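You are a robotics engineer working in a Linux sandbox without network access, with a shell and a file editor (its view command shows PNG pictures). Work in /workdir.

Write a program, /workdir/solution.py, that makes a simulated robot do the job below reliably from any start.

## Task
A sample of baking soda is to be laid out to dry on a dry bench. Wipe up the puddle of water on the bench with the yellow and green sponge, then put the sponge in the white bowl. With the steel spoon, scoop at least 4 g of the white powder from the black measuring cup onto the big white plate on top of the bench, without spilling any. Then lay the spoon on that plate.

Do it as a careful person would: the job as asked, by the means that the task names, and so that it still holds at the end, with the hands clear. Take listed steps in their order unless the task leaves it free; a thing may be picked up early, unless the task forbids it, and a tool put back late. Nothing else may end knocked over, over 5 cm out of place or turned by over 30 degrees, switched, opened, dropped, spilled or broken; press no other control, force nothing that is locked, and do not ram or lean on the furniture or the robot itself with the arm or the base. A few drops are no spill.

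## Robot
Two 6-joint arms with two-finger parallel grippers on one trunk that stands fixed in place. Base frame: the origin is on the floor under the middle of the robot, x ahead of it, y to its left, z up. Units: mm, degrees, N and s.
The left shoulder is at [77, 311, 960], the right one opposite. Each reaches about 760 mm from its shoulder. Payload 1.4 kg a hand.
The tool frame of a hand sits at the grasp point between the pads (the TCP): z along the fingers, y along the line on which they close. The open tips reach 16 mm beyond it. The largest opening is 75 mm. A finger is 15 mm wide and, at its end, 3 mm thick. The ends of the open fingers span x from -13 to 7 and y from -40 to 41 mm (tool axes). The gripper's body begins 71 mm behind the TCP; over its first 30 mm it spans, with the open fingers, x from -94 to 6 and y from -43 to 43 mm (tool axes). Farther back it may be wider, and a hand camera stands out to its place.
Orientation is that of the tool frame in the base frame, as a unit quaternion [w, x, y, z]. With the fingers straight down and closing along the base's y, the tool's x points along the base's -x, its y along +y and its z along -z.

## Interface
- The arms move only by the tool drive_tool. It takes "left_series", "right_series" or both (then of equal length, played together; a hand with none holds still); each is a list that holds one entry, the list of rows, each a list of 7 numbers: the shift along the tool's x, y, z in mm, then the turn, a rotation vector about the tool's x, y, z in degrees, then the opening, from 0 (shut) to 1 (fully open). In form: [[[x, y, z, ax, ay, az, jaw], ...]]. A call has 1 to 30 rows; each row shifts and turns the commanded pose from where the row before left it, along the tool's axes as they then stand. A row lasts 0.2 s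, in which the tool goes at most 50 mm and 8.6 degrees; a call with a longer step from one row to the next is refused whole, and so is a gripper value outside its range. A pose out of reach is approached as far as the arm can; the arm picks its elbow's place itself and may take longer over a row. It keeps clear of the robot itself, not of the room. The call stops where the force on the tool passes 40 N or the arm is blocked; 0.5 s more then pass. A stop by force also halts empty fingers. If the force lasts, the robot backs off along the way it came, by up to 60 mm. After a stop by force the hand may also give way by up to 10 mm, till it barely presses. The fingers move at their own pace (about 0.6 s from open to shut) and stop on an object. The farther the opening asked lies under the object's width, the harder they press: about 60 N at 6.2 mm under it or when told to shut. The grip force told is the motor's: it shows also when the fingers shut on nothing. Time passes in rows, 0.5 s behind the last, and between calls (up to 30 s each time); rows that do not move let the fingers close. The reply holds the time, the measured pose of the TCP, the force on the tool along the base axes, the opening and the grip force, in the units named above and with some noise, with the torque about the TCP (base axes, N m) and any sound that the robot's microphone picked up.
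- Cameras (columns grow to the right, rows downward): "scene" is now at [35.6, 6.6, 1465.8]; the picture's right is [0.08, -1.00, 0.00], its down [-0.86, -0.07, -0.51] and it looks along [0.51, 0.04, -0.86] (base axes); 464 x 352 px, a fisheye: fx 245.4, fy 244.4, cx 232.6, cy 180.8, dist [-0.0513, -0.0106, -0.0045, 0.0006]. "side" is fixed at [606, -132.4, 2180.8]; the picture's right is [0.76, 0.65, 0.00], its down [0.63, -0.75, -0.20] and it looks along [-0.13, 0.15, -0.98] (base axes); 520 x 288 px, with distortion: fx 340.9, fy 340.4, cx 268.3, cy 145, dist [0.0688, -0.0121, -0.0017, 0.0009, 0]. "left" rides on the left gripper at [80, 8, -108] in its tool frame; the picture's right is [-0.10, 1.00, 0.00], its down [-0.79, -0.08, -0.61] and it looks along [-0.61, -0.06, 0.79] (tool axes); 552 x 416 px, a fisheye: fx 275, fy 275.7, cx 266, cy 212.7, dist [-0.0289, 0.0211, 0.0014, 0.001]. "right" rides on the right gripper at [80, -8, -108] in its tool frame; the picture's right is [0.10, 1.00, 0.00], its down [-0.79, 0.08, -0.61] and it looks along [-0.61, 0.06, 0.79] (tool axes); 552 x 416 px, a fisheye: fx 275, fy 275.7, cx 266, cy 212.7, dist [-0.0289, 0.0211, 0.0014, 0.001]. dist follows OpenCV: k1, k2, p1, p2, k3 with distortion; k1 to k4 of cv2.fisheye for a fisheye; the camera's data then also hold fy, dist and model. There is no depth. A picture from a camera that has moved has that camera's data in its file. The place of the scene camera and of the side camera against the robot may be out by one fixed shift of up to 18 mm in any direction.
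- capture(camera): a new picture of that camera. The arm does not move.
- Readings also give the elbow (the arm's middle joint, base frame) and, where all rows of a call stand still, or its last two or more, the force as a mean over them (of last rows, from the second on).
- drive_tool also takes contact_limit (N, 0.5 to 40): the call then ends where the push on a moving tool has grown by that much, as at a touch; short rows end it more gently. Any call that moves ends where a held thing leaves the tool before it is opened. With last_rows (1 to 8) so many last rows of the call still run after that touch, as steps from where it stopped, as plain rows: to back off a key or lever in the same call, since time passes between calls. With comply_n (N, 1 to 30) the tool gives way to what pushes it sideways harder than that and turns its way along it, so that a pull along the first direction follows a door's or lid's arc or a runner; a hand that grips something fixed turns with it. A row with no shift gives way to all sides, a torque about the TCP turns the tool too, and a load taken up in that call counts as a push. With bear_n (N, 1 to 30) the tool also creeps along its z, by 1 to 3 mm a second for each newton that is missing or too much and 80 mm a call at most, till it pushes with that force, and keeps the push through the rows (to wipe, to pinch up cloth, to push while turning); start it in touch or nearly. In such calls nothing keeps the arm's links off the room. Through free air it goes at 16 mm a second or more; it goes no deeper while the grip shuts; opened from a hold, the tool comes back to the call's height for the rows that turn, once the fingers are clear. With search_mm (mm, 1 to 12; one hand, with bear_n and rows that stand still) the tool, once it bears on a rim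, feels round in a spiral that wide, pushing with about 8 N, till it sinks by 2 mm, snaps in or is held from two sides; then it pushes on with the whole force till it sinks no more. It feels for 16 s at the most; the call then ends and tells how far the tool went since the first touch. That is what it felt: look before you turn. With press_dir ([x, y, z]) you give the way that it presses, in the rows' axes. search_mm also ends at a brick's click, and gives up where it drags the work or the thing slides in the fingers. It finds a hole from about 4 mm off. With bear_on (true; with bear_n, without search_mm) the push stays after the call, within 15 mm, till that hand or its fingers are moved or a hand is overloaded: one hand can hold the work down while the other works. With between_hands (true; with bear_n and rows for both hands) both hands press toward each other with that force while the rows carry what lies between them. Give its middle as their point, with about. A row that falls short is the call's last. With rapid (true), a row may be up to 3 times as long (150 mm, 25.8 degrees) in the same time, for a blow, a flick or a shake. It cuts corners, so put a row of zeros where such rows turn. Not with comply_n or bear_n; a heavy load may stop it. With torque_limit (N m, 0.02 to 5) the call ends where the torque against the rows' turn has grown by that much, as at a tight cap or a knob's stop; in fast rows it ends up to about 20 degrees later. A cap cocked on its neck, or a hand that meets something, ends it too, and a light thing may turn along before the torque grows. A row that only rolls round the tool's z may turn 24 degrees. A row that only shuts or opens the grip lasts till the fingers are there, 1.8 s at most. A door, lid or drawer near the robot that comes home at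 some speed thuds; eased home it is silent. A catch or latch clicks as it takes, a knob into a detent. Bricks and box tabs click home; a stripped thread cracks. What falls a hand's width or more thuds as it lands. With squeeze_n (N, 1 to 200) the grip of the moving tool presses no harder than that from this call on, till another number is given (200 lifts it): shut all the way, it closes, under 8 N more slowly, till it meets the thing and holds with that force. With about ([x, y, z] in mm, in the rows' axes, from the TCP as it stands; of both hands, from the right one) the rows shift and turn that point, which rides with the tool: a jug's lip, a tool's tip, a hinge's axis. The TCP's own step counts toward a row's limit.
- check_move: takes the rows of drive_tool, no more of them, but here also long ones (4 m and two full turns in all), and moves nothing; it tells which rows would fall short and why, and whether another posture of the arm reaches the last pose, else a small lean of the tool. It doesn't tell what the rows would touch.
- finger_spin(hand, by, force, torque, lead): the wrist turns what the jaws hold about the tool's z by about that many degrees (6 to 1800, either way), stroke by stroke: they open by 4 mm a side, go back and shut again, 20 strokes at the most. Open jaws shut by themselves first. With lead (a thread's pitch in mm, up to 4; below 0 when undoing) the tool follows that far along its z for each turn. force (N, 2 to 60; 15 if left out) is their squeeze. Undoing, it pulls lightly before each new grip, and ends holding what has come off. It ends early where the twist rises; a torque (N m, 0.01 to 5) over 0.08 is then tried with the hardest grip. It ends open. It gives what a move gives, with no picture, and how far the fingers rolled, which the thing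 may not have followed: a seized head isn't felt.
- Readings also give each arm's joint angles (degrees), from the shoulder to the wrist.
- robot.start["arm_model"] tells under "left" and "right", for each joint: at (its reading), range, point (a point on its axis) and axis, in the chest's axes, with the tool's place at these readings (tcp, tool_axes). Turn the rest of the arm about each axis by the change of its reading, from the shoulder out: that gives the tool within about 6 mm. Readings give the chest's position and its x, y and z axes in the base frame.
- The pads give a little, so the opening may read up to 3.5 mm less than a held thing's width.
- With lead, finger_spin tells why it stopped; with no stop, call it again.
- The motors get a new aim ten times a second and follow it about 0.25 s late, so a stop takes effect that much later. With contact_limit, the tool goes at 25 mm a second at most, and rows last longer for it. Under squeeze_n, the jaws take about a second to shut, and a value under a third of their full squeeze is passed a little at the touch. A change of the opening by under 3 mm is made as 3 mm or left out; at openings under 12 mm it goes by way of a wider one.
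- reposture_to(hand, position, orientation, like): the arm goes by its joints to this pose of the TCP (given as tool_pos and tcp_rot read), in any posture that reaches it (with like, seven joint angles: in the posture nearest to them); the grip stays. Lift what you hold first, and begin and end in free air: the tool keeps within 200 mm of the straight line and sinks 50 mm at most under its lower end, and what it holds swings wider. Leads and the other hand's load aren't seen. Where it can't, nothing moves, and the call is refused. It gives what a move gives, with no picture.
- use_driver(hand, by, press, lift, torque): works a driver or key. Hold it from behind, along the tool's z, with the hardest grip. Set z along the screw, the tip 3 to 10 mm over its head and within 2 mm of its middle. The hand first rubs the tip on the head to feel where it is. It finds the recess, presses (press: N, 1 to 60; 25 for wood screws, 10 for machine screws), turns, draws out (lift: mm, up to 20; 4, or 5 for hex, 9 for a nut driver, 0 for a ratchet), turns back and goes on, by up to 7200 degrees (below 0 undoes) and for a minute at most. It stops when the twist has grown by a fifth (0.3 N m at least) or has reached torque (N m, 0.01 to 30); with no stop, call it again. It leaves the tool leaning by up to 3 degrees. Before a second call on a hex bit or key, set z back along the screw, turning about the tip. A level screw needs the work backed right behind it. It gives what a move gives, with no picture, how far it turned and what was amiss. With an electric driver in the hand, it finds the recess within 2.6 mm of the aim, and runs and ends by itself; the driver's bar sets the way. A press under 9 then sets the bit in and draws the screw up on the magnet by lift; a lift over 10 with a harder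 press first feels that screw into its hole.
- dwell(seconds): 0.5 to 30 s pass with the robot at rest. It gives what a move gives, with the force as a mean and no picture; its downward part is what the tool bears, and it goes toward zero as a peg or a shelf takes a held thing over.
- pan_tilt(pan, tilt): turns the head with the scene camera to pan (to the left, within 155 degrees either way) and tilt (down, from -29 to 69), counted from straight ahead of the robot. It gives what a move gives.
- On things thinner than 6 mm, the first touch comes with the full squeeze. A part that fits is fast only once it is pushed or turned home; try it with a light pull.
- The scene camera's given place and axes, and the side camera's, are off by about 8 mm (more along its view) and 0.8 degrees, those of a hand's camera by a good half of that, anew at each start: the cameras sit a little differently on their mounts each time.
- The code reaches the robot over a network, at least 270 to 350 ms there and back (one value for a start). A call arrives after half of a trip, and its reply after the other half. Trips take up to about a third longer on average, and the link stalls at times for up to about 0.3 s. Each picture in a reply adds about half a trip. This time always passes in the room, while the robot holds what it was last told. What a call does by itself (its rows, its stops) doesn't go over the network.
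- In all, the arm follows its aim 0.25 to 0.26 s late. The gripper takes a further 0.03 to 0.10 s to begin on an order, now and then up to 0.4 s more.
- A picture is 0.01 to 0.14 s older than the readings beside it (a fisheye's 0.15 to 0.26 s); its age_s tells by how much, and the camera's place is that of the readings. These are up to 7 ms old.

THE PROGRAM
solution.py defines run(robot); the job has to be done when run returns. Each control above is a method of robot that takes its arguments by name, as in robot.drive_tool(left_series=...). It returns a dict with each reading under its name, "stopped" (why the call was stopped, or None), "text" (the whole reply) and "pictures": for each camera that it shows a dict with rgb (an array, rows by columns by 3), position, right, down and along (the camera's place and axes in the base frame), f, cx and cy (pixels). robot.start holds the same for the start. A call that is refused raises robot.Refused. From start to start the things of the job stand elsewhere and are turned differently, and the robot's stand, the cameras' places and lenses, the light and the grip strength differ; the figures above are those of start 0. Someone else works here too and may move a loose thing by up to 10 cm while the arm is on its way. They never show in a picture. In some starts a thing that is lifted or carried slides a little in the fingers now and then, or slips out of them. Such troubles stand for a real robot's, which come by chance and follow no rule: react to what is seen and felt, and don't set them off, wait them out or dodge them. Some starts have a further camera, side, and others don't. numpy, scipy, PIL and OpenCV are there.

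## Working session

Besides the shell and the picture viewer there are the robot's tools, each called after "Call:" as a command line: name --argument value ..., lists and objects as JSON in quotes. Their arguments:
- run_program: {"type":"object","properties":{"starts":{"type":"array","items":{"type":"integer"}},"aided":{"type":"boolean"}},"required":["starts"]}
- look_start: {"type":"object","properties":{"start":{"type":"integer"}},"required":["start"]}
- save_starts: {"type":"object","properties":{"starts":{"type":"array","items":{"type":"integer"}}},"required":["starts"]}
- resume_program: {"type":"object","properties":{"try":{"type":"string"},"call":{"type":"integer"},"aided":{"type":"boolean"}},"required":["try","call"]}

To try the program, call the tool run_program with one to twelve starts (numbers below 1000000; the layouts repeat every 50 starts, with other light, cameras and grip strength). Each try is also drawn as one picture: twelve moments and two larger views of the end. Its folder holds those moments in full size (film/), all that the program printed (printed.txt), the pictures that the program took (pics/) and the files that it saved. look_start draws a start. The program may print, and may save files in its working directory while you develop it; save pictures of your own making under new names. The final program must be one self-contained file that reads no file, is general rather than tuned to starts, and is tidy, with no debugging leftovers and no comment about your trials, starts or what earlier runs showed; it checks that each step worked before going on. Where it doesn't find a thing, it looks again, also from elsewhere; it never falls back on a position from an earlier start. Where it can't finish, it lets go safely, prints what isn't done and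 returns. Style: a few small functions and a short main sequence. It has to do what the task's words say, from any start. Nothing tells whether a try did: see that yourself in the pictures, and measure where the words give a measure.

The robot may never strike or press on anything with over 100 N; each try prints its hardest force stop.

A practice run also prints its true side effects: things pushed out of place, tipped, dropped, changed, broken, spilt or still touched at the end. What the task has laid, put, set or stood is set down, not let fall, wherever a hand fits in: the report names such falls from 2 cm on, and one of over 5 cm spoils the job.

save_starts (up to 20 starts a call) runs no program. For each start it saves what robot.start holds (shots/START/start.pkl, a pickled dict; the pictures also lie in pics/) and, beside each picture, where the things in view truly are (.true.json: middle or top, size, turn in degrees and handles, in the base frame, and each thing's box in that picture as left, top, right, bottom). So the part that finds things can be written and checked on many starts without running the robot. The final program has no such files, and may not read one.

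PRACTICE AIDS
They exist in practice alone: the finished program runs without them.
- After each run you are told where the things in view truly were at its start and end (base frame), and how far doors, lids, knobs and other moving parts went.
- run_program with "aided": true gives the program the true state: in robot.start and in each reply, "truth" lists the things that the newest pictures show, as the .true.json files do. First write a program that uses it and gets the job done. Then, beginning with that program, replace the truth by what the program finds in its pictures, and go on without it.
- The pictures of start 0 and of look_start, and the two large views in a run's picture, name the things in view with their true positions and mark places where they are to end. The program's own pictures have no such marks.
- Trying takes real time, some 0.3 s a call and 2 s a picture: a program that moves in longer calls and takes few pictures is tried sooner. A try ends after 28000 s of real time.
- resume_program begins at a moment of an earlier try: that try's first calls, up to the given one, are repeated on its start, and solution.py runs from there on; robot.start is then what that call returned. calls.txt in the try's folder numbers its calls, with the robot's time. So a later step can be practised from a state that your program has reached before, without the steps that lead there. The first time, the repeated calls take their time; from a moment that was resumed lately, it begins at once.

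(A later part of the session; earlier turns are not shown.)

```bash
cd /workdir && ls && ls dev parts && wc -l parts/* && cat parts/10_core.py
```

```text
__pycache__
dev
out
parts
pics
runs
shots
solution.py
start0
dev:
base.py
blk.py
build.sh
cal.py
cam.py
carve.py
clear.py
cupv.py
dbg.py
e1.py
e2.py
e3.py
e4.py
e5.py
errs.py
gtv.py
heaps.py
inh.py
jt.py
kin.py
lag.py
lib.py
loc.py
lsheet.py
main.py
mont.py
parts_027
plan0.py
res.py
seam.py
sheet.py
sim.py
slide.py
study.py
study2.py
study3.py
study4.py
study5.py
study6.py
summ.py
t1.py
t10.py
t2.py
t3.py
t4.py
t5.py
t6.py
t7.py
t8.py
t9.py
tfind.py
vs.py
x1.py
x2.py
x3.py

parts:
10_core.py
20_find.py
30_arm.py
40_job.py
  207 parts/10_core.py
  196 parts/20_find.py
  211 parts/30_arm.py
  342 parts/40_job.py
  956 total
"""Wipe the puddle, put the sponge in the bowl, spoon powder onto the plate, lay the spoon there.

Lengths are in mm and angles in degrees, in the base frame. A pose is a 4 x 4 matrix.
"""
from contextlib import suppress
from itertools import product

import cv2
import numpy as np
from scipy import ndimage
from scipy.optimize import least_squares
from scipy.spatial.transform import Rotation

# Sizes of the furniture and of the things of the job.
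BENCH, PLANK = 800.0, 42.86
PLATE_FLOOR, PLATE_RIM, PLATE_RADIUS = BENCH + 6, BENCH + 24, 135.5
BOWL_RIM, BOWL_RADIUS = BENCH + 67, 75.0
CUP_RIM, CUP_RADIUS = BENCH + 54.5, 41.0
GRAMS_PER_MM2 = 0.009  # of a heap's footprint: powder of 1.2 g/ml, on average 7.5 mm deep
OPEN_TIPS = np.array([[3.0, -39.0, 16.0], [3.0, 39.0, 16.0]])


class Trouble(Exception):
    """A step did not work and cannot be put right."""


class Hitch(Trouble):
    """A move went wrong in a way that a new try may put right."""


# ---------------------------------------------------------------- geometry

def shift(x=0.0, y=0.0, z=0.0):
    pose = np.eye(4)
    pose[:3, 3] = x, y, z
    return pose


def turn(x=0.0, y=0.0, z=0.0):
    pose = np.eye(4)
    pose[:3, :3] = cv2.Rodrigues(np.radians([x, y, z]))[0]
    return pose


def frame(position, axes):
    left, _, right = np.linalg.svd(np.transpose(axes))
    pose = shift(*position)
    pose[:3, :3] = left @ right
    return pose


def apply(pose, points):
    return np.asarray(points, float) @ pose[:3, :3].T + pose[:3, 3]


def step_between(start, end):
    """Shift and rotation vector from one pose to another, along the axes of the first."""
    step = np.linalg.inv(start) @ end
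    return np.r_[step[:3, 3], Rotation.from_matrix(step[:3, :3]).as_rotvec(degrees=True)]


def heading_of(vector):
    return np.degrees(np.arctan2(vector[1], vector[0]))


def unit(heading):
    return np.array([np.cos(np.radians(heading)), np.sin(np.radians(heading))])


def distance(pose, other):
    return np.linalg.norm(pose[:2, 3] - other[:2, 3])


def block(*spans):
    """Points that fill a box."""
    return np.array(list(product(*(np.linspace(low, high, int((high - low) / 15) + 2) for low, high in spans))))


def hand(x, y, z, heading, tilt=0.0):
    """A tool pose: fingers down, the camera's side toward heading, and the fingers tilted that way."""
    return shift(x, y, z) @ turn(z=heading) @ turn(x=180) @ turn(y=tilt)


# ---------------------------------------------------------------- pictures

class View:
    """A fisheye picture and the pose of its camera."""

    def __init__(self, picture):
        self.rgb = np.asarray(picture["rgb"], np.float32)
        self.pose = frame(picture["position"], [picture[k] for k in ("right", "down", "along")])
        self.focus = np.array([picture["f"], picture["fy"]])
        self.centre = np.array([picture["cx"], picture["cy"]])
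        self.angles = np.linspace(0, 1.4, 1000)
        self.radii = self.angles * np.polyval([*picture["dist"][::-1], 1], self.angles ** 2)
        self.tones = tones(self)
        self.clear = (ndimage.maximum_filter(self.rgb.max(2), 3) > 9).astype(np.float32)
        self.clear = cv2.erode(self.clear, np.ones((5, 5)), borderValue=0)

    def hide_fingers(self, tool, gap):
        """Leaves out of account what the hand itself covers."""
        tips = self.pixels(apply(tool, OPEN_TIPS * [1, (gap + 3) / 78, 1]))
        for tip, side in zip(tips[np.argsort(tips[:, 0])], (-1, 1)):
            cover = tip + np.array([[-7, -5], [7, -5], [125, 125], [-16, 125]]) * [side, 1]
            cv2.fillPoly(self.clear, [cover.astype(np.int32)], 0)
        self.clear[int(tips[:, 1].min()) + 115:] = 0

    def hide(self, points):
        cv2.fillConvexPoly(self.clear, cv2.convexHull(self.pixels(points).astype(np.int32)), 0)

    def pixels(self, points):
        local = apply(np.linalg.inv(self.pose), points)
        side = np.linalg.norm(local[..., :2], axis=-1, keepdims=True) + 1e-9
        radius = np.interp(np.arctan2(side, local[..., 2:]), self.angles, self.radii)
        return local[..., :2] / side * radius * self.focus + self.centre

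    def rays(self, pixels):
        """Directions through pixels, along the camera's axes."""
        flat = (np.asarray(pixels, float) - self.centre) / self.focus
        radius = np.linalg.norm(flat, axis=-1, keepdims=True) + 1e-9
        angle = np.interp(radius, self.radii, self.angles)
        return np.concatenate([flat / radius * np.sin(angle), np.cos(angle)], -1)

    def sample(self, points, image=None):
        """The picture at a two-dimensional array of points; zero outside it."""
        at = self.pixels(points).astype(np.float32)
        return cv2.remap(self.rgb if image is None else image, at, None, cv2.INTER_LINEAR)


def hit_level(pose, rays, height):
    """Where the rays of a camera meet a level plane."""
    rays = rays @ pose[:3, :3].T
    return pose[:3, 3] + rays * ((height - pose[2, 3]) / rays[..., 2:])


def wood_mask(rgb):
    red, green, blue = np.log(cv2.GaussianBlur(rgb, (0, 0), 1) + 4).transpose(2, 0, 1)
    return (abs(red - blue - 0.5) < 0.36) & (abs(red - green - 0.18) < 0.17) & (red > np.log(45))


def seam_marks(view):
    """Rays through the dark lines in the bench top, and the normals of those lines' planes."""
    grey = np.log(view.rgb.mean(2) + 8)
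    gx, gy, xx, xy, yy = (ndimage.gaussian_filter(grey, 1.1, order=order)
                          for order in ((0, 1), (1, 0), (0, 2), (1, 1), (2, 0)))
    strength = (xx + yy) / 2 + np.hypot((xx - yy) / 2, xy)
    angle = np.arctan2(2 * xy, xx - yy) / 2
    across = np.stack([np.cos(angle), np.sin(angle)], -1)
    offset = -(gx * across[..., 0] + gy * across[..., 1]) / np.maximum(strength, 1e-6)
    row, col = np.nonzero((strength > 0.02) & (abs(offset) < 0.55))
    across = across[row, col]
    at = np.c_[col, row] + across * offset[row, col, None]
    rays = view.rays(at)
    keep = rays @ view.pose[2, :3] < -0.4
    for side in (-4, 4):
        keep &= ndimage.map_coordinates(wood_mask(view.rgb), (at + side * across).T[::-1], order=0)
    normals = np.cross(rays, view.rays(at + across[:, ::-1] * [-1, 1]))[keep]
    return rays[keep], normals / np.linalg.norm(normals, axis=1, keepdims=True)


def pose_from_seams(view):
    """The camera's true turn, height and place across the planks; None if too few seams show."""
    rays, normals = seam_marks(view)
    if len(rays) < 400:
        return None
    pose = view.pose.copy()
    for width in (0.2, 0.12, 0.08, 0.06, 0.05):
        now = normals @ pose[:3, :3].T
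        lengthwise = abs(now[:, 0]) > abs(now[:, 1])
        lines = np.eye(3)[lengthwise.astype(int)]
        miss, slope = (now * lines).sum(1), np.cross(now, lines)
        weighted = slope.T / (1 + (miss / width) ** 2) ** 2
        change = np.linalg.solve(weighted @ slope + 0.3 * np.eye(3), -weighted @ miss)
        pose[:3, :3] = turn(*np.degrees(change))[:3, :3] @ pose[:3, :3]
    rays = rays[lengthwise & (abs(miss) < 0.12)]

    def varied(change):
        return shift(*pose[:3, 3]) @ shift(change[0], 0, change[1]) @ turn(*change[2:]) @ shift(*-pose[:3, 3]) @ pose

    def phases(change):
        return np.exp(2j * np.pi * hit_level(varied(change), rays, BENCH)[:, 0] / PLANK)

    best = max(([0, rise, 0, pitch, 0] for rise in range(-27, 28, 3) for pitch in range(-2, 3)),
               key=lambda change: abs(phases(change).sum()))
    best[0] = -np.angle(phases(best).sum()) * PLANK / (2 * np.pi)
    blur = (rays @ pose[2, :3]) ** -2 * (pose[2, 3] - BENCH) / view.focus[0]
    for width in (2.0, 0.6):
        fit = least_squares(lambda change: np.angle(phases(change)) * PLANK / (2 * np.pi) / blur,
                            best, loss="cauchy", f_scale=width, max_nfev=15)
        best = fit.x
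    return varied(best) if len(rays) > 300 and np.mean(abs(fit.fun) < 1) > 0.7 and abs(best[1]) < 35 else None


def fingertip_rays(views, tool):
    """Rays to the two open fingertips, which stay dark in every picture; None if they blend in."""
    grey = cv2.GaussianBlur(np.max([view.rgb.mean(2) for view in views], 0), (0, 0), 0.7)
    expected, tips = views[-1].pixels(apply(tool, OPEN_TIPS)), []
    for col, row in expected.astype(int):
        patch = cv2.resize(grey[row - 28:row + 36, col - 28:col + 28], None, fx=4, fy=4)
        dark, bright = np.percentile(patch, [3, 70])
        labels = ndimage.label(patch < dark + 0.4 * (bright - dark))[0]
        rows, cols = np.nonzero(labels == np.bincount(labels[-1], minlength=2)[1:].argmax() + 1)
        if bright < 1.5 * dark or len(rows) == 0 or rows.min() < 8:
            return None
        tips.append(np.array([cols[rows < rows.min() + 6].mean(), rows.min()]) / 4 + [col - 28.4, row - 28.4])
    longer, askew = abs(np.diff(tips - expected, axis=0)[0])
    return views[-1].rays(tips) if longer < 25 and askew < 6 else None
```

```bash
cd /workdir && cat parts/20_find.py
```

```text
# ---------------------------------------------------------------- finding things

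def ring(radius, height):
    return np.array([[*radius * unit(angle), height] for angle in range(0, 360, 5)])


def mirrored(half):
    """A closed outline with evenly spaced points, from its left half."""
    whole = np.vstack([half[::-1], np.array(half) * [1, -1, 1], half[-1:]])
    way = np.r_[0, np.cumsum(np.linalg.norm(np.diff(whole, axis=0), axis=1))]
    return np.transpose([np.interp(np.arange(0, way[-1] - 1, 3.0), way, column) for column in whole.T])


# Each thing: its outline over its foot, the tone that sets it off, and the headings to try.
THINGS = {
    "plate": (ring(PLATE_RADIUS, PLATE_RIM - BENCH), "white", [0]),
    "bowl": (ring(BOWL_RADIUS, BOWL_RIM - BENCH), "white", [0]),
    "cup": (mirrored([*ring(CUP_RADIUS, CUP_RIM - BENCH)[36:2:-1], [90, 9.5, 53], [96, 6, 53], [97, 0, 53]]),
            "black", range(0, 360, 10)),
    "sponge": (mirrored([[-46, 0, 31], [-46, 26, 31], [-41, 31, 31], [41, 31, 31], [46, 26, 31], [46, 0, 31]]),
               "green", range(0, 180, 10)),
    "spoon": (mirrored([[-157.5, 0, 1.5], [-156, 3.7, 1.5], [-152, 5.8, 1.5], [-123, 5.8, 3], [-99, 5, 7],
                        [-75, 3.6, 11], [-51, 2.5, 15], [-40, 2.6, 16], [-32, 3.5, 14], [-27, 7.5, 13],
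                        [-21, 13, 12], [-15, 16.7, 11], [-9, 18.7, 11], [-3, 19.5, 11], [3, 19.3, 11],
                        [9, 18.2, 12], [15, 16.2, 12], [21, 13.2, 13], [27, 8.4, 13], [30.5, 3.6, 14],
                        [31.3, 0, 14]]), "pale", range(0, 360, 4)),
}
# Outlines lower down that have the same tone, and so widen a thing that is seen from the side.
WALLS = {"bowl": [ring(71, 50), ring(63, 32), ring(50, 16), ring(36, 0)]}


def ramp(values, low, high):
    return np.clip((values - low) / (high - low), 0, 1).astype(np.float32)


def tones(view):
    """How much each pixel is of each tone, judged against the wood so that the light does not matter."""
    logs = np.log(cv2.GaussianBlur(view.rgb, (0, 0), 0.6) + 6)
    wood = wood_mask(view.rgb)
    red, green, blue = (logs - np.median(logs[wood] if wood.any() else logs[0], 0)).transpose(2, 0, 1)
    pale = ramp(blue - red, 0.08, 0.34)
    return {"pale": pale, "warmth": red - blue, "light": green,
            "white": pale * ramp(green, -0.6, -0.3),
            "black": (pale + ramp(-green, 0.45, 0.9) * ramp(blue - red, 0.0, 0.25)) / 2,
            "green": ramp(green - red, 0.12, 0.45) * ramp(green - blue, -0.2, 0.0),
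            "yellow": ramp(green - blue, 0.25, 0.55) * ramp(red - green, -0.3, -0.15)}


def grid(centre, half, height, pitch):
    """Points of a level square, to be sampled as a picture whose columns run along x."""
    steps = np.arange(-half, half + pitch / 2, pitch)
    return np.stack(np.broadcast_arrays(centre[0] + steps, centre[1] + steps[:, None], float(height)), -1)


def search(view, thing, near, reach):
    """The pose on the bench at which a thing's outline best sets its tone off, and how well (0 to 1).

    Of two places that fit alike, it takes the one closer to near."""
    outline, tone, headings = THINGS[thing]
    pitch = 2.0 if reach < 200 else 3.0
    size = int((np.linalg.norm(outline[:, :2], axis=1).max() + 12) / pitch)
    points = grid(near, reach + size * pitch, BENCH + outline[:, 2].mean(), pitch)
    seen = view.sample(points, view.clear)
    plan = body = view.sample(points, view.tones[tone]) * seen
    if thing == "spoon":
        body = cv2.morphologyEx(plan, cv2.MORPH_TOPHAT, np.ones((int(46 / pitch) | 1,) * 2))
    centres = points[size:-size, size:-size, :2]
    remoteness = np.linalg.norm(centres - near, axis=-1) / 2500

    def mean_under(image, band, least):
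        total, shown = (cv2.matchTemplate(each, band.astype(np.float32), cv2.TM_CCORR) for each in (image, seen))
        return total / np.maximum(shown, least * band.sum())

    found = []
    for heading in headings:
        shape = np.zeros((2 * size + 1,) * 2, np.uint8)
        corners = (apply(turn(z=heading), outline)[:, :2] / pitch + size) * 16
        cv2.fillPoly(shape, [corners.round().astype(np.int32)], 1, shift=4)
        inside = (shape > 0) & (ndimage.distance_transform_edt(shape) * pitch < 20)
        outside = (shape == 0) & (ndimage.distance_transform_edt(1 - shape) * pitch < 12)
        ahead = apply(turn(z=-heading), grid((0, 0), size * pitch, 0, pitch))[..., 0] > -30
        parts = ((ahead, 1), (~ahead, 1.5)) if thing == "spoon" else ((True, 1),)
        score = np.min([weight * (mean_under(body, inside & part, 0.45) - mean_under(plan, outside & part, 0.01))
                        for part, weight in parts], 0)
        at = np.unravel_index((score - remoteness).argmax(), score.shape)
        found.append((score[at] - remoteness[at], score[at], shift(*centres[at], BENCH) @ turn(z=heading)))
    return max(found, key=lambda each: each[0])[1:]


def fit_outline(view, thing, placed, spread):
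    """Varies placed(values), within about spread, till the thing's outline lies on edges of its tone.

    Gives the pose and the share of the outline in view that then lies on an edge."""
    rim, tone, _ = THINGS[thing]
    levels = np.array([rim, *WALLS.get(thing, [])])
    values, share = np.zeros(len(spread)), 0.0
    for width in (12, 7, 4, 2.5):
        at = view.pixels(apply(placed(values), levels))
        along = np.roll(at[0], -1, 0) - np.roll(at[0], 1, 0)
        outward = along[:, ::-1] * [1, -1] / (np.linalg.norm(along, axis=1, keepdims=True) + 1e-9)
        outward *= np.sign(((at[0] - at[0].mean(0)) * outward).sum())
        outermost = (at * outward).sum(-1).argmax(0), np.arange(len(rim))
        at, outline = at[outermost], levels[outermost]
        zoom = max(1, at.std(0).sum() / 110)
        steps = np.arange(-width - 1.5, width + 1.6, 0.25) * zoom
        probes = (at[:, None] + outward[:, None] * steps[:, None]).astype(np.float32)
        seen = cv2.remap(view.clear, probes, None, cv2.INTER_LINEAR).min(1) > 0.9
        profile = ndimage.gaussian_filter1d(cv2.remap(view.tones[tone], probes, None, cv2.INTER_LINEAR), 2, axis=1)
        fall = profile[:, :-12] - profile[:, 12:]
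        found = seen & (fall.max(1) > 0.3)
        if found.sum() < 12:
            return placed(values), 0.0
        peak = ramp(fall / np.maximum(fall.max(1, keepdims=True), 0.01), 0.8, 1)[found]
        edges = at[found] + outward[found] * (peak @ steps[6:-6] / peak.sum(1))[:, None]

        def misses(values):
            gaps = (view.pixels(apply(placed(values), outline[found])) - edges) * outward[found]
            return np.r_[gaps.sum(1) / zoom, values / spread]

        fit = least_squares(misses, values, loss="cauchy", f_scale=width / 4, max_nfev=20)
        values, share = fit.x, (abs(fit.fun[:found.sum()]) < 2).sum() / max(seen.sum(), 0.4 * len(rim))
    return placed(values), share


def find(view, thing, near, reach=140):
    """A thing's pose on the bench within reach of a place; None if it does not show."""
    score, rough = search(view, thing, near[:2, 3], reach)

    def placed(values):
        size = 1 + 0.04 * np.tanh(values[3])
        return rough @ shift(*values[:2]) @ turn(z=values[2]) @ np.diag([size, size, 1, 1])

    pose, share = fit_outline(view, thing, placed, [20, 20, 20, 0.3])
    return frame(pose[:3, 3], pose[:3, :3].T) if score > 0.25 and share > 0.55 else None


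def spoon_in_hand(view, tool, held):
    """The spoon's pose in the tool's frame, after it may have slid or tipped; None if it does not show clearly."""
    def placed(start):
        return lambda v: tool @ shift(*v[:3]) @ turn(*v[3:]) @ start

    fits = [fit_outline(view, "spoon", placed(turn(y=-pitch) @ held @ shift(slide)), [8, 1.5, 3, 1.5, 8, 1.5])
            for pitch, slide in product((0, 12, -12, 24), (0, 12, -12))]
    pose, share = max(fits, key=lambda fit: round(fit[1] * 20))
    return np.linalg.inv(tool) @ pose if share > 0.72 else None


def powder_grams(view, plate):
    """Reckons the powder on the plate from its footprint: it is lumpy where the plate's well is smooth."""
    points = grid(plate[:2, 3], 75, PLATE_FLOOR + 4, 0.5)
    well = (np.linalg.norm(points[..., :2] - plate[:2, 3], axis=-1) < 64) & (view.sample(points, view.clear) > 0.9)
    light = view.sample(points, view.tones["light"])
    slope = ndimage.gaussian_gradient_magnitude(light - ndimage.median_filter(light, 31), 1.5)
    edges = well & (slope > max(0.005, 4 * np.median(slope[well])))
    lumps = ndimage.binary_fill_holes(ndimage.binary_closing(edges, iterations=9))
    return ndimage.binary_erosion(lumps, iterations=4).sum() / 4 * GRAMS_PER_MM2


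def sponge_in_bowl(view, bowl):
    points = grid(bowl[:2, 3], 48, BOWL_RIM - 10, 2.0)
    return (view.sample(points, view.tones["green"] + view.tones["yellow"]) > 0.4).mean() > 0.15


def spoon_on_plate(view, plate):
    """Whether a straight dark streak, longer than any heap or shadow, lies on the plate."""
    points = grid(plate[:2, 3], PLATE_RADIUS, PLATE_RIM - 6, 1.5)
    inside = (np.linalg.norm(points[..., :2] - plate[:2, 3], axis=-1) < 130) & (view.sample(points, view.clear) > 0.9)
    dark = inside & (ndimage.black_tophat(view.sample(points, view.tones["light"]), 21) > 0.25)
    return cv2.HoughLinesP(dark.astype(np.uint8), 1, np.pi / 180, 50, minLineLength=66, maxLineGap=4) is not None


def wetness(view, near, reach):
    """Points of the bench and how much greyer each is than the same plank to both sides; NaN where hidden."""
    points = grid(near[:2, 3], reach, BENCH, 2.0)
    warmth, light = (view.sample(points, view.tones[tone]) for tone in ("warmth", "light"))
    bare = (view.sample(points, view.clear) > 0.9) & (abs(warmth) < 0.24) & (light > -0.7)
    bare = ndimage.binary_erosion(ndimage.binary_closing(bare), iterations=4)
    smooth = ndimage.gaussian_filter(warmth * bare, 1.5) / np.maximum(ndimage.gaussian_filter(1.0 * bare, 1.5), 0.01)
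    dry = ndimage.grey_closing(np.where(bare, smooth, -1), (65, 1))
    return points, np.where(bare, dry - smooth, np.nan)


def find_puddle(view, near, reach):
    """The points of the bench that the puddle covers: a broad wet patch with dry wood round it; else None."""
    points, wet = wetness(view, near, reach)
    radii = np.linalg.norm(grid((0, 0), 70, 0, 2.0), axis=-1)
    core, around = (cv2.filter2D(np.nan_to_num(wet, nan=hidden).clip(0, 0.12), -1, band / band.sum())
                    for band, hidden in ((radii < 24, 0.0), (abs(radii - 60) < 10, 0.1)))
    middle = np.unravel_index((core - around).argmax(), core.shape)
    if (core - around)[middle] < 0.02:
        return None
    patches = ndimage.label(ndimage.binary_opening(wet > 0.45 * core[middle], iterations=2))[0]
    inner = patches[np.linalg.norm(points - points[middle], axis=-1) < 24]
    return points[np.isin(patches, inner[inner > 0]) & (np.linalg.norm(points - points[middle], axis=-1) < 90)]
```

```bash
cd /workdir && cat parts/30_arm.py
```

```text
# ---------------------------------------------------------------- arms

# The room that the hand takes up, in the tool's frame: fingertips, fingers, body, camera and wrist.
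HAND = np.vstack([block((-13, 7), (-20, 20), (0, 14)), block((-45, 6), (-35, 35), (-35, -30)),
                  block((-94, 6), (-43, 43), (-101, -71)), block((62, 98), (-26, 26), (-126, -90)),
                  block((-90, 0), (-45, 45), (-200, -120))])
# The bulky end of each tool, in its own frame.
BULKS = {"sponge": block((-48, 48), (-33, 33), (0, 31)), "spoon": ring(22, 6) * [1.6, 1, 1]}
OVERHEAD = BOWL_RIM + 20


class Arm:
    """An arm that learns from its camera how far its readings are off, and moves by true poses."""

    JOINTS = [0, 1, 3, 4, 5, 6]
    FRICTION = np.array([0.25, 0.58, 0.42, 0.22, 0.35, 0.33])  # how far each joint trails its aim
    # Expected size of each error: six joint zeros, the height, the seams' place, the camera's mount.
    SPREAD = np.array([1, 1, 1, 3, 3, 3, 8, 1000, 4, 4, 8, 0.5, 0.5, 0.5])

    def __init__(self, robot, side):
        self.robot, self.side, self.reply = robot, side, robot.start
        self.outward = 1 if side == "left" else -1
        model = robot.start["arm_model"][side]
        chest = shift(*robot.start["chest position"])
        self.rest, self.limits, self.axes, points = (
            np.array(model[key], float)[self.JOINTS] for key in ("at", "range", "axis", "point"))
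        self.points = apply(chest, points)
        self.rest_tool = chest @ frame(model["tcp"], model["tool_axes"])
        self.errors = np.zeros(len(self.SPREAD))
        self.view, self.sightings, self.open_views, self.tips = None, [], [], None
        self.aim, self.goal, self.lead, self.jaw = self.read_pose(), self.joints(), np.zeros(6), 1.0
        self.load, self.load_width, self.held = None, 0.0, np.eye(4)  # held: the load's pose in the tool's frame

    def read(self, name):
        return np.array(self.reply[f"{self.side}_{name}"], float)

    def joints(self):
        return self.read("joint angles")[self.JOINTS]

    def read_pose(self):
        return frame(self.read("tool_pos"), Rotation.from_quat(np.roll(self.read("tcp_rot"), -1)).as_matrix().T)

    def links(self, joints):
        """How each link has moved from its place at the start."""
        links = [np.eye(4)]
        for point, axis, angle in zip(self.points, self.axes, joints - self.rest):
            move = turn(*axis * angle)
            move[:3, 3] = point - move[:3, :3] @ point
            links.append(links[-1] @ move)
        return np.array(links[1:])

    def tool_at(self, joints):
        return self.links(joints)[-1] @ self.rest_tool

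    def correction(self, joints, errors):
        """Takes a read pose at these joint readings to the true pose."""
        return shift(z=errors[6]) @ self.links(joints + errors[:6])[-1] @ np.linalg.inv(self.links(joints)[-1])

    def pose(self):
        return self.correction(self.joints(), self.errors) @ self.read_pose()

    def bearing(self, pose):
        """The heading from the shoulder to a place."""
        return heading_of(pose[:2, 3] - self.points[0, :2])

    def solve(self, pose, margin=1.5):
        """Joint readings that put the tool truly at a pose; None if it is out of reach."""
        roll = (self.bearing(pose) - heading_of(pose[:2, 1]) - 90) % 360 - 180
        joints = np.array([self.bearing(pose), 40, 100, 60, 90, np.clip(roll, -110, 110)])
        joints[[0, 5]] *= -self.outward
        low, high = (self.limits + [margin, -margin]).T
        high[3] -= 2 * max(self.errors[3], 0)  # a wrist that is bent more than it reads stops short of its range
        before = np.inf
        for _ in range(40):
            links = self.links(joints + self.errors[:6])
            tool = shift(z=self.errors[6]) @ links[-1] @ self.rest_tool
            twist = cv2.Rodrigues(pose[:3, :3] @ tool[:3, :3].T)[0].ravel()
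            miss = np.r_[pose[:3, 3] - tool[:3, 3], 200 * twist]
            if np.linalg.norm(miss) < 0.1:
                return joints
            if abs(np.linalg.norm(miss) / before - 1) < 0.03:
                break
            before = np.linalg.norm(miss)
            axes = np.einsum("nij,nj->ni", links[:, :3, :3], self.axes)
            points = np.einsum("nij,nj->ni", links[:, :3, :3], self.points) + links[:, :3, 3]
            slope = np.c_[np.cross(axes, tool[:3, 3] - points), 200 * axes]
            change = np.degrees(np.linalg.solve(slope @ slope.T + 50 * np.eye(6), slope @ miss))
            joints = np.clip(joints + change * min(1, 25 / abs(change).max()), low, high)
        return None

    def leaned(self, pose, angle, pivot):
        """A tool pose swung about a place so that the fingers point farther away from the shoulder."""
        about = shift(*pivot[:3, 3]) @ turn(z=self.bearing(pivot))
        return about @ turn(y=-angle) @ np.linalg.inv(about) @ pose

    def within_reach(self, pose, pivot=None):
        """A tool pose, leaned no more than the arm needs to reach it."""
        for angle in range(0, 66, 5):
            leaned = self.leaned(pose, angle, pose if pivot is None else pivot)
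            if self.solve(leaned, margin=2) is not None:
                return leaned
        raise Trouble(f"the {self.side} arm cannot reach {pose[:3, 3].round()}")

    def raised(self, pose, height=OVERHEAD):
        """A tool pose within reach, lifted till nothing of the hand or its load is under a height."""
        room = np.vstack([HAND, apply(self.held, BULKS[self.load])]) if self.load else HAND
        for _ in range(2):
            pose = self.within_reach(shift(z=max(height - apply(pose, room)[:, 2].min(), 0)) @ pose)
        return pose

    def camera_pose(self, joints, given, errors):
        return self.correction(joints, errors) @ given @ shift(*errors[8:11]) @ turn(*errors[11:])

    def misfit(self, errors):
        misses = [errors / self.SPREAD]
        for joints, given, seen in self.sightings:
            camera = self.camera_pose(joints, given, errors)
            gap = camera[:3, 3] - seen[:3, 3]
            across = (gap[0] + errors[7] + PLANK / 2) % PLANK - PLANK / 2
            misses += [[across / 0.7, gap[2] / 0.7], step_between(camera, seen)[3:] / 0.2]
        if self.tips is not None:
            mount, rays = self.tips
            tips = apply(np.linalg.inv(mount @ shift(*errors[8:11]) @ turn(*errors[11:])), OPEN_TIPS)
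            misses.append(np.cross(tips, rays).ravel() / 0.4)
        return np.concatenate(misses)

    def look(self, hide_load=True):
        """A picture with its true camera pose; each one also improves the arm's calibration."""
        view = self.view = View(self.robot.capture(camera=self.side)["pictures"][self.side])
        joints, given = self.joints(), view.pose
        if self.read("finger_gap") > 74 and len(self.open_views) < 5:
            self.open_views.append(view)
            rays = fingertip_rays(self.open_views, self.read_pose())
            if rays is not None:
                self.tips = np.linalg.inv(self.read_pose()) @ given, rays
        view.pose = self.camera_pose(joints, given, self.errors)
        seen = pose_from_seams(view)
        if seen is not None:
            if not self.sightings:
                self.errors[7] = seen[0, 3] - given[0, 3]
            self.sightings = self.sightings[:6] + self.sightings[6:][-8:] + [(joints, given, seen)]
            self.errors = least_squares(self.misfit, self.errors, loss="soft_l1", f_scale=2,
                                        x_scale=np.minimum(self.SPREAD, 8), max_nfev=12).x
            view.pose = self.camera_pose(joints, given, self.errors)
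        view.hide_fingers(self.pose(), self.read("finger_gap"))
        if self.load and hide_load:
            view.hide(apply(self.pose() @ self.held, BULKS[self.load]))
        return view

    def drive(self, aims, **options):
        """Sends one row for each aim, which is a pose as the arm reads it."""
        rows = [[*map(float, step_between(a, b)), self.jaw] for a, b in zip([self.aim, *aims], aims)]
        self.reply, self.aim = self.robot.drive_tool(**{f"{self.side}_series": [rows]}, **options), aims[-1]
        stopped = self.reply["stopped"] or ""
        if stopped:
            self.aim, self.goal = self.read_pose(), self.joints()
        if self.load and (self.read("finger_gap") < 0.4 * self.load_width or "left the tool" in stopped):
            lost, self.load = self.load, None
            raise Hitch(f"the {lost} slipped out of the fingers")
        if stopped:
            raise Hitch(f"the {self.side} arm was held up")

    def settle(self, **options):
        """Holds still till the arm has stopped swinging and the fingers rest."""
        for _ in range(6):
            joints, gap = self.joints(), self.read("finger_gap")
            self.drive([self.aim] * 3, **options)
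            if abs(self.joints() - joints).max() < 0.35 and abs(self.read("finger_gap") - gap) < 1:
                break

    def follow(self, poses, speed=34.0):
        """Moves through true poses at up to speed mm a row; each call eases in and out."""
        knots = [self.goal] + [self.solve(pose, margin=0.5) for pose in poses]
        if any(joints is None for joints in knots):
            raise Trouble(f"the {self.side} arm cannot reach {poses[-1][:3, 3].round()}")
        fine = np.vstack([np.linspace(a, b, 8, endpoint=False) for a, b in zip(knots, knots[1:])] + [knots[-1]])
        tools = [self.tool_at(joints) for joints in fine]
        shifts, turns = np.linalg.norm(np.reshape([*map(step_between, tools, tools[1:])], (-1, 2, 3)), axis=-1).T
        way = np.r_[0, np.cumsum(np.max([shifts, 6 * turns, 11 * abs(np.diff(fine[:, 2]))], 0) + 1e-6)]
        calls = int(way[-1] / speed / 25) + 1
        rows = np.arange(int(way[-1] / speed / calls) + 5) + 1
        pace = np.r_[0, np.cumsum(np.tile(np.minimum(rows, rows[::-1]).clip(max=5), calls))]
        path = np.transpose([np.interp(pace / pace[-1] * way[-1], way, column) for column in fine.T])
        for part in np.split(path[1:], calls):
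            aims = []
            for joints in part:
                self.lead = np.clip(self.lead + 3 * (joints - self.goal), -self.FRICTION, self.FRICTION)
                self.goal = joints
                aims.append(self.tool_at(joints + self.lead))
            self.drive(aims)
        self.settle()
        miss = self.goal - self.joints()
        if abs(miss).max() < 2:  # the next rows make up for a part of what the arm has sagged
            self.aim = self.tool_at(self.goal + self.lead - 0.4 * miss)

    def travel(self, goal, height=OVERHEAD, speed=34.0):
        """Rises above the things on the bench, moves over and comes down to a pose."""
        start = self.pose()
        if distance(start, goal) < 25 and abs(step_between(start, goal)[3:]).max() < 25:
            return self.follow([goal], speed)
        ends = [self.solve(self.raised(pose, height)) for pose in (start, goal)]
        way = [self.correction(joints, self.errors) @ self.tool_at(joints) for joints in np.linspace(*ends, 5)]
        self.follow([self.raised(pose, height) for pose in way] + [goal], speed)

    def grip(self, opening, squeeze=200):
        """Sets the opening and gives the one that the fingers come to."""
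        self.jaw = opening / 75
        self.settle(squeeze_n=squeeze)
        return float(self.read("finger_gap"))
```

```bash
cd /workdir && cat parts/40_job.py
```

```text
# ---------------------------------------------------------------- the job

# The room that things take up, as upright cylinders: place along the thing's x, radius and top.
CYLINDERS = {"plate": [(0, PLATE_RADIUS, PLATE_RIM)], "bowl": [(0, BOWL_RADIUS, BOWL_RIM)],
             "cup": [(0, CUP_RADIUS, CUP_RIM), (52, 12, CUP_RIM), (70, 12, CUP_RIM), (86, 12, CUP_RIM)]}
# How each tool is gripped: opening on the way down, squeeze in N, and the least and most it then measures.
GRIPS = {"sponge": (75, 9, 25, 68), "spoon": (34, 200, 3.5, 16)}
SPOON_TIP = shift(31.3, 0, 14)
# Ways of the spoon's tip: out from the shoulder, ahead of the thing's middle, above the bench, and its pitch.
SCOOPING = np.array([(0, 55, 100, 0), (0, 12, 74, 30), (0, 8, 52, 48), (0, 3, 30, 59), (0, 5, 12, 57), (0, 15, 8, 49),
                     (0, 26, 8, 43), (0, 29, 17, 35), (0, 30, 32, 25), (0, 29, 46, 17), (0, 28, 60, 10), (0, 26, 76, 2),
                     (0, 24, 98, -8)])
TIPPING = np.array([(-15, 10, 98, -8), (0, 0, 62, 10), (18, 0, 38, 27), (30, 0, 26, 44), (30, 0, 23, 58),
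                    (30, 0, 22, 71), (30, 0, 22, 83)])
BESIDE_HEAP = [(-85, 60, 95, 0)]
LAYING = [(-35, 68, 75, 9), (-35, 68, 16, 9)]
LEAST_GRAMS = 4.0


def grasps(arm, thing, place):
    """Tool poses that grasp a thing, each with how little it is liked."""
    if thing == "sponge":
        for lean, tilt, flip in product((0, 7, 14, 21, 28), (-28, -14, 0, 14), (0, 180)):
            yield 2 * lean + tilt / 2, arm.leaned(place @ hand(0, 0, 26, flip, tilt), lean, place @ shift(z=26))
    else:
        for tilt, twist, flip in product((30, 20, 10, 0, -10, -25), (0, -5, 5, -10, 10), (0, 180)):
            yield abs(twist) * 3 + abs(tilt - 26) + flip, place @ hand(-80, 0, 17 + tilt / 15, flip + twist, tilt)


def sponge_at(arm, place):
    """The tool pose that holds the sponge flat on a place, with the camera toward that place's x."""
    return place @ hand(0, 0, 26, 0, np.degrees(np.arcsin(arm.held[0, 2])))


def spoon_at(arm, tip, lean=0):
    """The tool pose that puts the tip of the held spoon at a pose."""
    return arm.leaned(tip @ np.linalg.inv(arm.held @ SPOON_TIP), lean, tip)


class Job:
    """The two arms, the places where things were last seen, and the steps of the job."""

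    def __init__(self, robot):
        self.robot, self.places = robot, {}
        self.puddle, self.scoops = None, 0
        self.arms = [Arm(robot, "left"), Arm(robot, "right")]
        self.to_do = [self.wipe_up_the_puddle, self.put_the_sponge_in_the_bowl,
                      self.spoon_powder_onto_the_plate, self.lay_the_spoon_on_the_plate]

    # ------------------------------------------------------------ looking

    def park(self, arm):
        arm.travel(hand(250, 1.42 * arm.points[0, 1], BENCH + 200, 180))

    def survey(self, things, pan=0):
        """Notes roughly where the head's camera sees things, with the hands out of its way."""
        for arm in self.arms:
            if not arm.load:
                self.park(arm)
        self.robot.pan_tilt(pan=pan, tilt=55)
        view = View(self.robot.capture(camera="scene")["pictures"]["scene"])
        for thing in things:
            if thing == "puddle":
                wet = find_puddle(view, shift(400), 450)
                score, pose = (0, None) if wet is None else (1, shift(*wet.mean(0)))
            else:
                score, pose = search(view, thing, (350, 0), 480)
            if score > 0.15:
                self.places[thing] = pose

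    def leads(self, arm, thing):
        """Places to look for a thing: where it was, where the head sees it now, then all over the bench."""
        for pan in (None, 0, 25 * arm.outward):
            if pan is not None:
                self.survey([thing], float(pan))
            if thing in self.places:
                yield self.places.pop(thing)
        for y, x in product(arm.points[0, 1] * np.array([0.9, 0.3, 1.4, -0.2]), (340, 520)):
            yield shift(x, y, BENCH)

    def spot(self, view, thing, near):
        """Finds a thing in a picture, without taking the plate's well for the bowl."""
        place = find(view, thing, near)
        if thing == "bowl" and place is not None and "plate" in self.places:
            return place if distance(place, self.places["plate"]) > 100 else None
        return place

    def look(self, arm):
        """A picture from a hand; crockery that it shows to have been moved is noted at its new place."""
        view = arm.look()
        for thing in [thing for thing in CYLINDERS if thing in self.places]:
            if distance(self.places[thing], view.pose) < 330:
                place = self.spot(view, thing, self.places[thing])
                if place is not None and distance(place, self.places[thing]) > 20:
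                    self.places[thing] = place
        return view

    def look_at(self, arm, place, away=130):
        """A picture from above a place, past the fingers and what they hold."""
        place = shift(*place[:2, 3], BENCH + 20) @ turn(z=arm.bearing(place))
        if arm.load == "spoon":
            above = spoon_at(arm, place @ turn(z=-95 * arm.outward) @ shift(30, 0, 90))
        else:
            above = place @ hand(*((-15, 180 * arm.outward) if arm.load else (18, 0)), away, 180)
        arm.travel(arm.raised(arm.within_reach(above, place)), speed=14 if arm.load == "spoon" else 34)
        return self.look(arm)

    def locate(self, arm, thing):
        """Finds a thing with an arm's own camera, so that the arm's errors cancel out."""
        for place in self.leads(arm, thing):
            for _ in range(3):
                before, view = place, self.look_at(arm, place, 240 if thing == "plate" else 140)
                if thing == "puddle":
                    self.puddle = find_puddle(view, place, 200)
                    place = None if self.puddle is None else shift(*self.puddle.mean(0))
                else:
                    place = self.spot(view, thing, place)
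                if place is None:
                    break
                if distance(place, before) < 45:
                    self.places[thing] = place
                    return
        raise Trouble(f"the {thing} is nowhere to be seen")

    def approach(self, arm, thing, plan, slack, **travel):
        """Goes to the first pose of a plan and looks; plans anew till the thing is where it was expected."""
        for _ in range(6):
            arm.travel(plan()[0], **travel)
            before = self.places[thing]
            place = self.spot(self.look(arm), thing, before)
            if place is None:
                self.locate(arm, thing)
                arm.travel(plan()[0], **travel)
            else:
                self.places[thing] = place
            if distance(self.places[thing], before) < slack:
                return plan()
        raise Trouble(f"the {thing} does not stay in one place")

    # ------------------------------------------------------------ planning

    def clearance(self, points, apart_from=None):
        """How near points come to the crockery."""
        gaps = [np.inf]
        for thing in CYLINDERS.keys() & self.places.keys() - {apart_from}:
            for along, radius, top in CYLINDERS[thing]:
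                across = np.linalg.norm(points[:, :2] - apply(self.places[thing], [along, 0, 0])[:2], axis=1)
                gaps.append(np.hypot(np.maximum(across - radius, 0), np.maximum(points[:, 2] - top, 0)).min())
        return min(gaps)

    def strain(self, arm, pose, inside=None):
        """Zero for a tool pose with room to spare, more for a tight one, infinite for one that cannot be."""
        room = self.clearance(apply(pose, HAND), inside)
        return max(14 - room, 0) ** 2 / 3 if room > 2 and arm.solve(pose, margin=3) is not None else np.inf

    def plan_grasp(self, arm, thing):
        """The pose above a thing and the pose that grasps it."""
        place = self.places[thing]
        cost, grasp = min(((cost + self.strain(arm, grasp), grasp) for cost, grasp in grasps(arm, thing, place)),
                          key=lambda each: each[0])
        if cost == np.inf:
            raise Trouble(f"the {arm.side} arm has no way to grasp the {thing}")
        return arm.within_reach(shift(z=48) @ grasp), grasp

    def plan_bowl(self, arm):
        bowl = self.places["bowl"]
        goal = arm.within_reach(sponge_at(arm, shift(*bowl[:2, 3], BENCH + 27) @ turn(z=arm.bearing(bowl) + 180)))
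        return arm.raised(goal, OVERHEAD + 5), goal

    def plan_spoon(self, arm, thing, way):
        """Tool poses that take the spoon's tip along a way over a round thing.

        The spoon's heading and lean are free: they are chosen for reach and room, and to change little."""
        place = shift(*self.places[thing][:3, 3]) @ turn(z=arm.bearing(self.places[thing]))
        options = np.array(list(product(range(52, 141, 7), range(0, 31, 5))))
        changes = ((options[:, None] - options) ** 2).sum(-1) / (5 if thing == "cup" else 40)
        costs, paths = abs(options[:, 0] - 85) / 10, [[]] * len(options)
        for out, ahead, height, pitch in way:
            tip = shift(ahead, 0, height) @ turn(y=pitch)
            poses = [spoon_at(arm, place @ shift(out) @ turn(z=-heading * arm.outward) @ tip, lean)
                     for heading, lean in options]
            paths = [paths[before] + [pose] for before, pose in zip((costs + changes).argmin(1), poses)]
            costs = (costs + changes).min(1) + options[:, 1] ** 2 / (10 if pitch < 15 else 40)
            costs += [self.strain(arm, pose, "plate" if thing == "plate" else None) for pose in poses]
        if costs.min() == np.inf:
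            raise Trouble(f"the {arm.side} arm has no way to take the spoon to the {thing}")
        return paths[costs.argmin()]

    # ------------------------------------------------------------ handling

    def pick_up(self, arm, tool):
        opening, squeeze, least, most = GRIPS[tool]
        self.locate(arm, tool)
        arm.grip(opening)
        above, grasp = self.approach(arm, tool, lambda: self.plan_grasp(arm, tool), 6)
        arm.follow([arm.within_reach(shift(z=22) @ grasp), grasp], 12)
        width = arm.grip(0, squeeze)
        if not least < width < most:
            self.let_go(arm, opening)
            raise Hitch(f"the fingers missed the {tool}")
        grasp = np.linalg.inv(self.places[tool]) @ arm.pose()  # the pads have squared the tool up
        grasp = hand(grasp[0, 3], 0, grasp[2, 3], 180 * (grasp[0, 0] < 0), np.degrees(np.arcsin(grasp[2, 0])))
        arm.load, arm.load_width, arm.held = tool, width, np.linalg.inv(grasp)
        arm.follow([above], 12)

    def let_go(self, arm, opening):
        arm.load = None
        arm.grip(opening)
        arm.follow([arm.within_reach(shift(z=65) @ arm.pose())], 15)

    def set_down(self, arm, place):
        pose = arm.within_reach(place @ np.linalg.inv(arm.held))
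        arm.travel(arm.within_reach(shift(z=40) @ pose), speed=14)
        arm.follow([pose], 8)
        self.let_go(arm, GRIPS[arm.load][0])

    def sight_spoon(self, arm):
        """Measures how the spoon sits in the fingers, which shows only against bare wood."""
        cup, front = self.places["cup"], self.places["spoon"][0, 3]
        spots = [shift(*cup[:2, 3] + 125 * unit(angle), BENCH) for angle in range(0, 360, 30)]
        spots.sort(key=lambda spot: abs(spot[0, 3] - front - 30) / 8 + max(front - spot[0, 3], 0)
                   - min(self.clearance(spot[None, :3, 3]), 60))
        poses = [spoon_at(arm, spot @ turn(z=arm.bearing(spot) - 85 * arm.outward) @ shift(0, 0, 100)) for spot in spots]
        for pose in [pose for pose in poses if self.strain(arm, pose) < np.inf][:5]:
            arm.travel(pose, CUP_RIM + 15)
            held = spoon_in_hand(arm.look(hide_load=False), arm.pose(), arm.held)
            if held is not None:
                arm.held = held
                return
        raise Trouble("the spoon does not sit right in the fingers")

    def is_dry(self, arm):
        points, wet = wetness(self.look_at(arm, self.places["puddle"], 110), self.places["puddle"], 130)
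        wet = wet[np.all((points >= self.puddle.min(0) - 10) & (points <= self.puddle.max(0) + 10), -1)]
        return np.isnan(wet).mean() < 0.3 and np.mean(wet > 0.045) < 0.02

    def is_put_away(self, arm, tool):
        if tool == "sponge":
            return sponge_in_bowl(self.look_at(arm, self.places["bowl"]), self.places["bowl"])
        return spoon_on_plate(self.look_at(arm, self.places["plate"], 170), self.places["plate"])

    # ------------------------------------------------------------ steps

    def wipe_up_the_puddle(self, arm):
        """Strokes along the planks, over the puddle and a little beyond, till the bench looks dry."""
        low, high = self.puddle.min(0), self.puddle.max(0)
        lanes = np.linspace(low[0] + 24, max(high[0] - 24, low[0] + 25), int((high[0] - low[0]) / 50) + 1)
        self.look_at(arm, self.places["puddle"], 110)
        for depth in (5, 6, 7, 8):
            path = []
            for number, x in enumerate([*lanes, *lanes[::-1]]):
                places = [shift(x, y, BENCH - depth) @ turn(z=180) for y in np.arange(low[1] - 25, high[1] + 35, 10)]
                places = [place for place in places if self.clearance(apply(place, BULKS["sponge"])) > 10]
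                path += [sponge_at(arm, place) for place in (places if number % 2 else places[::-1])]
            if not path:
                break
            arm.travel(shift(z=25) @ path[0])
            arm.follow(path, 12)
            arm.follow([shift(z=30) @ path[-1]], 12)
            if self.is_dry(arm):
                return
        raise Trouble("the bench is still wet")

    def put_the_sponge_in_the_bowl(self, arm):
        arm.follow(self.approach(arm, "bowl", lambda: self.plan_bowl(arm), 10), 10)
        self.let_go(arm, 70)

    def spoon_powder_onto_the_plate(self, arm):
        """Scoops and tips till the heap on the plate is well over the least amount."""
        for beside in (0, 28, -28, 0)[self.scoops:]:
            self.sight_spoon(arm)
            path = self.approach(arm, "cup", lambda: self.plan_spoon(arm, "cup", SCOOPING), 5, height=CUP_RIM + 12)
            arm.follow(path[1:], 8)
            path = self.approach(arm, "plate", lambda: self.plan_spoon(arm, "plate", TIPPING + [0, beside, 0, 0]), 20,
                                 height=CUP_RIM + 8, speed=12)
            arm.follow(path[1:], 10)
            self.scoops += 1
            arm.follow(path[-2::-1], 20)
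            self.approach(arm, "plate", lambda: self.plan_spoon(arm, "plate", BESIDE_HEAP), 20, height=CUP_RIM + 8)
            grams = powder_grams(arm.view, self.places["plate"])
            print(f"About {grams:.0f} g of powder are on the plate.")
            if grams > 1.6 * LEAST_GRAMS:
                return
        raise Trouble("too little powder gets onto the plate")

    def lay_the_spoon_on_the_plate(self, arm):
        path = self.approach(arm, "plate", lambda: self.plan_spoon(arm, "plate", LAYING), 10, height=PLATE_RIM + 15)
        arm.follow(path, 8)
        self.let_go(arm, 26)

    def choose_arms(self):
        """A first look round; gives the arm on the sponge's side of the bench, then the other."""
        for arm in self.arms:
            arm.look()
        self.survey([*THINGS, "puddle"])
        sides = {"sponge": 1, "bowl": 1, "puddle": 1, "plate": 0, "spoon": -1, "cup": -1}
        return self.arms[::1 if sum(sides[thing] * place[1, 3] for thing, place in self.places.items()) >= 0 else -1]

    def use(self, arm, tool, things):
        """Does the next two steps, working with a tool and putting it away; takes it up again if it is lost."""
        work, put_away = self.to_do[:2]
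        for _ in range(8):
            try:
                while things:
                    self.locate(arm, things[0])
                    things = things[1:]
                if not arm.load:
                    if work not in self.to_do and self.is_put_away(arm, tool):
                        self.to_do.remove(put_away)
                        return self.park(arm)
                    self.pick_up(arm, tool)
                if work in self.to_do:
                    work(arm)
                    self.to_do.remove(work)
                put_away(arm)
            except Hitch as hitch:
                print(f"Trying again, as {hitch}.")
        raise Trouble(f"too much has gone wrong with the {tool}")

    def give_up(self):
        """Puts a held tool back where it was found and takes the hands away."""
        for arm in self.arms:
            with suppress(Trouble, self.robot.Refused):
                if arm.load:
                    self.set_down(arm, self.places[arm.load])
                self.park(arm)


def run(robot):
    job = Job(robot)
    try:
        wiper, scooper = job.choose_arms()
        job.use(wiper, "sponge", ["plate", "bowl", "puddle"])
        job.use(scooper, "spoon", ["plate", "cup"])
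        print("The job is done.")
    except (Trouble, robot.Refused) as trouble:
        print(f"Stopping, as {trouble}.")
        for step in job.to_do:
            print("Not done:", step.__name__.replace("_", " "))
        job.give_up()
```

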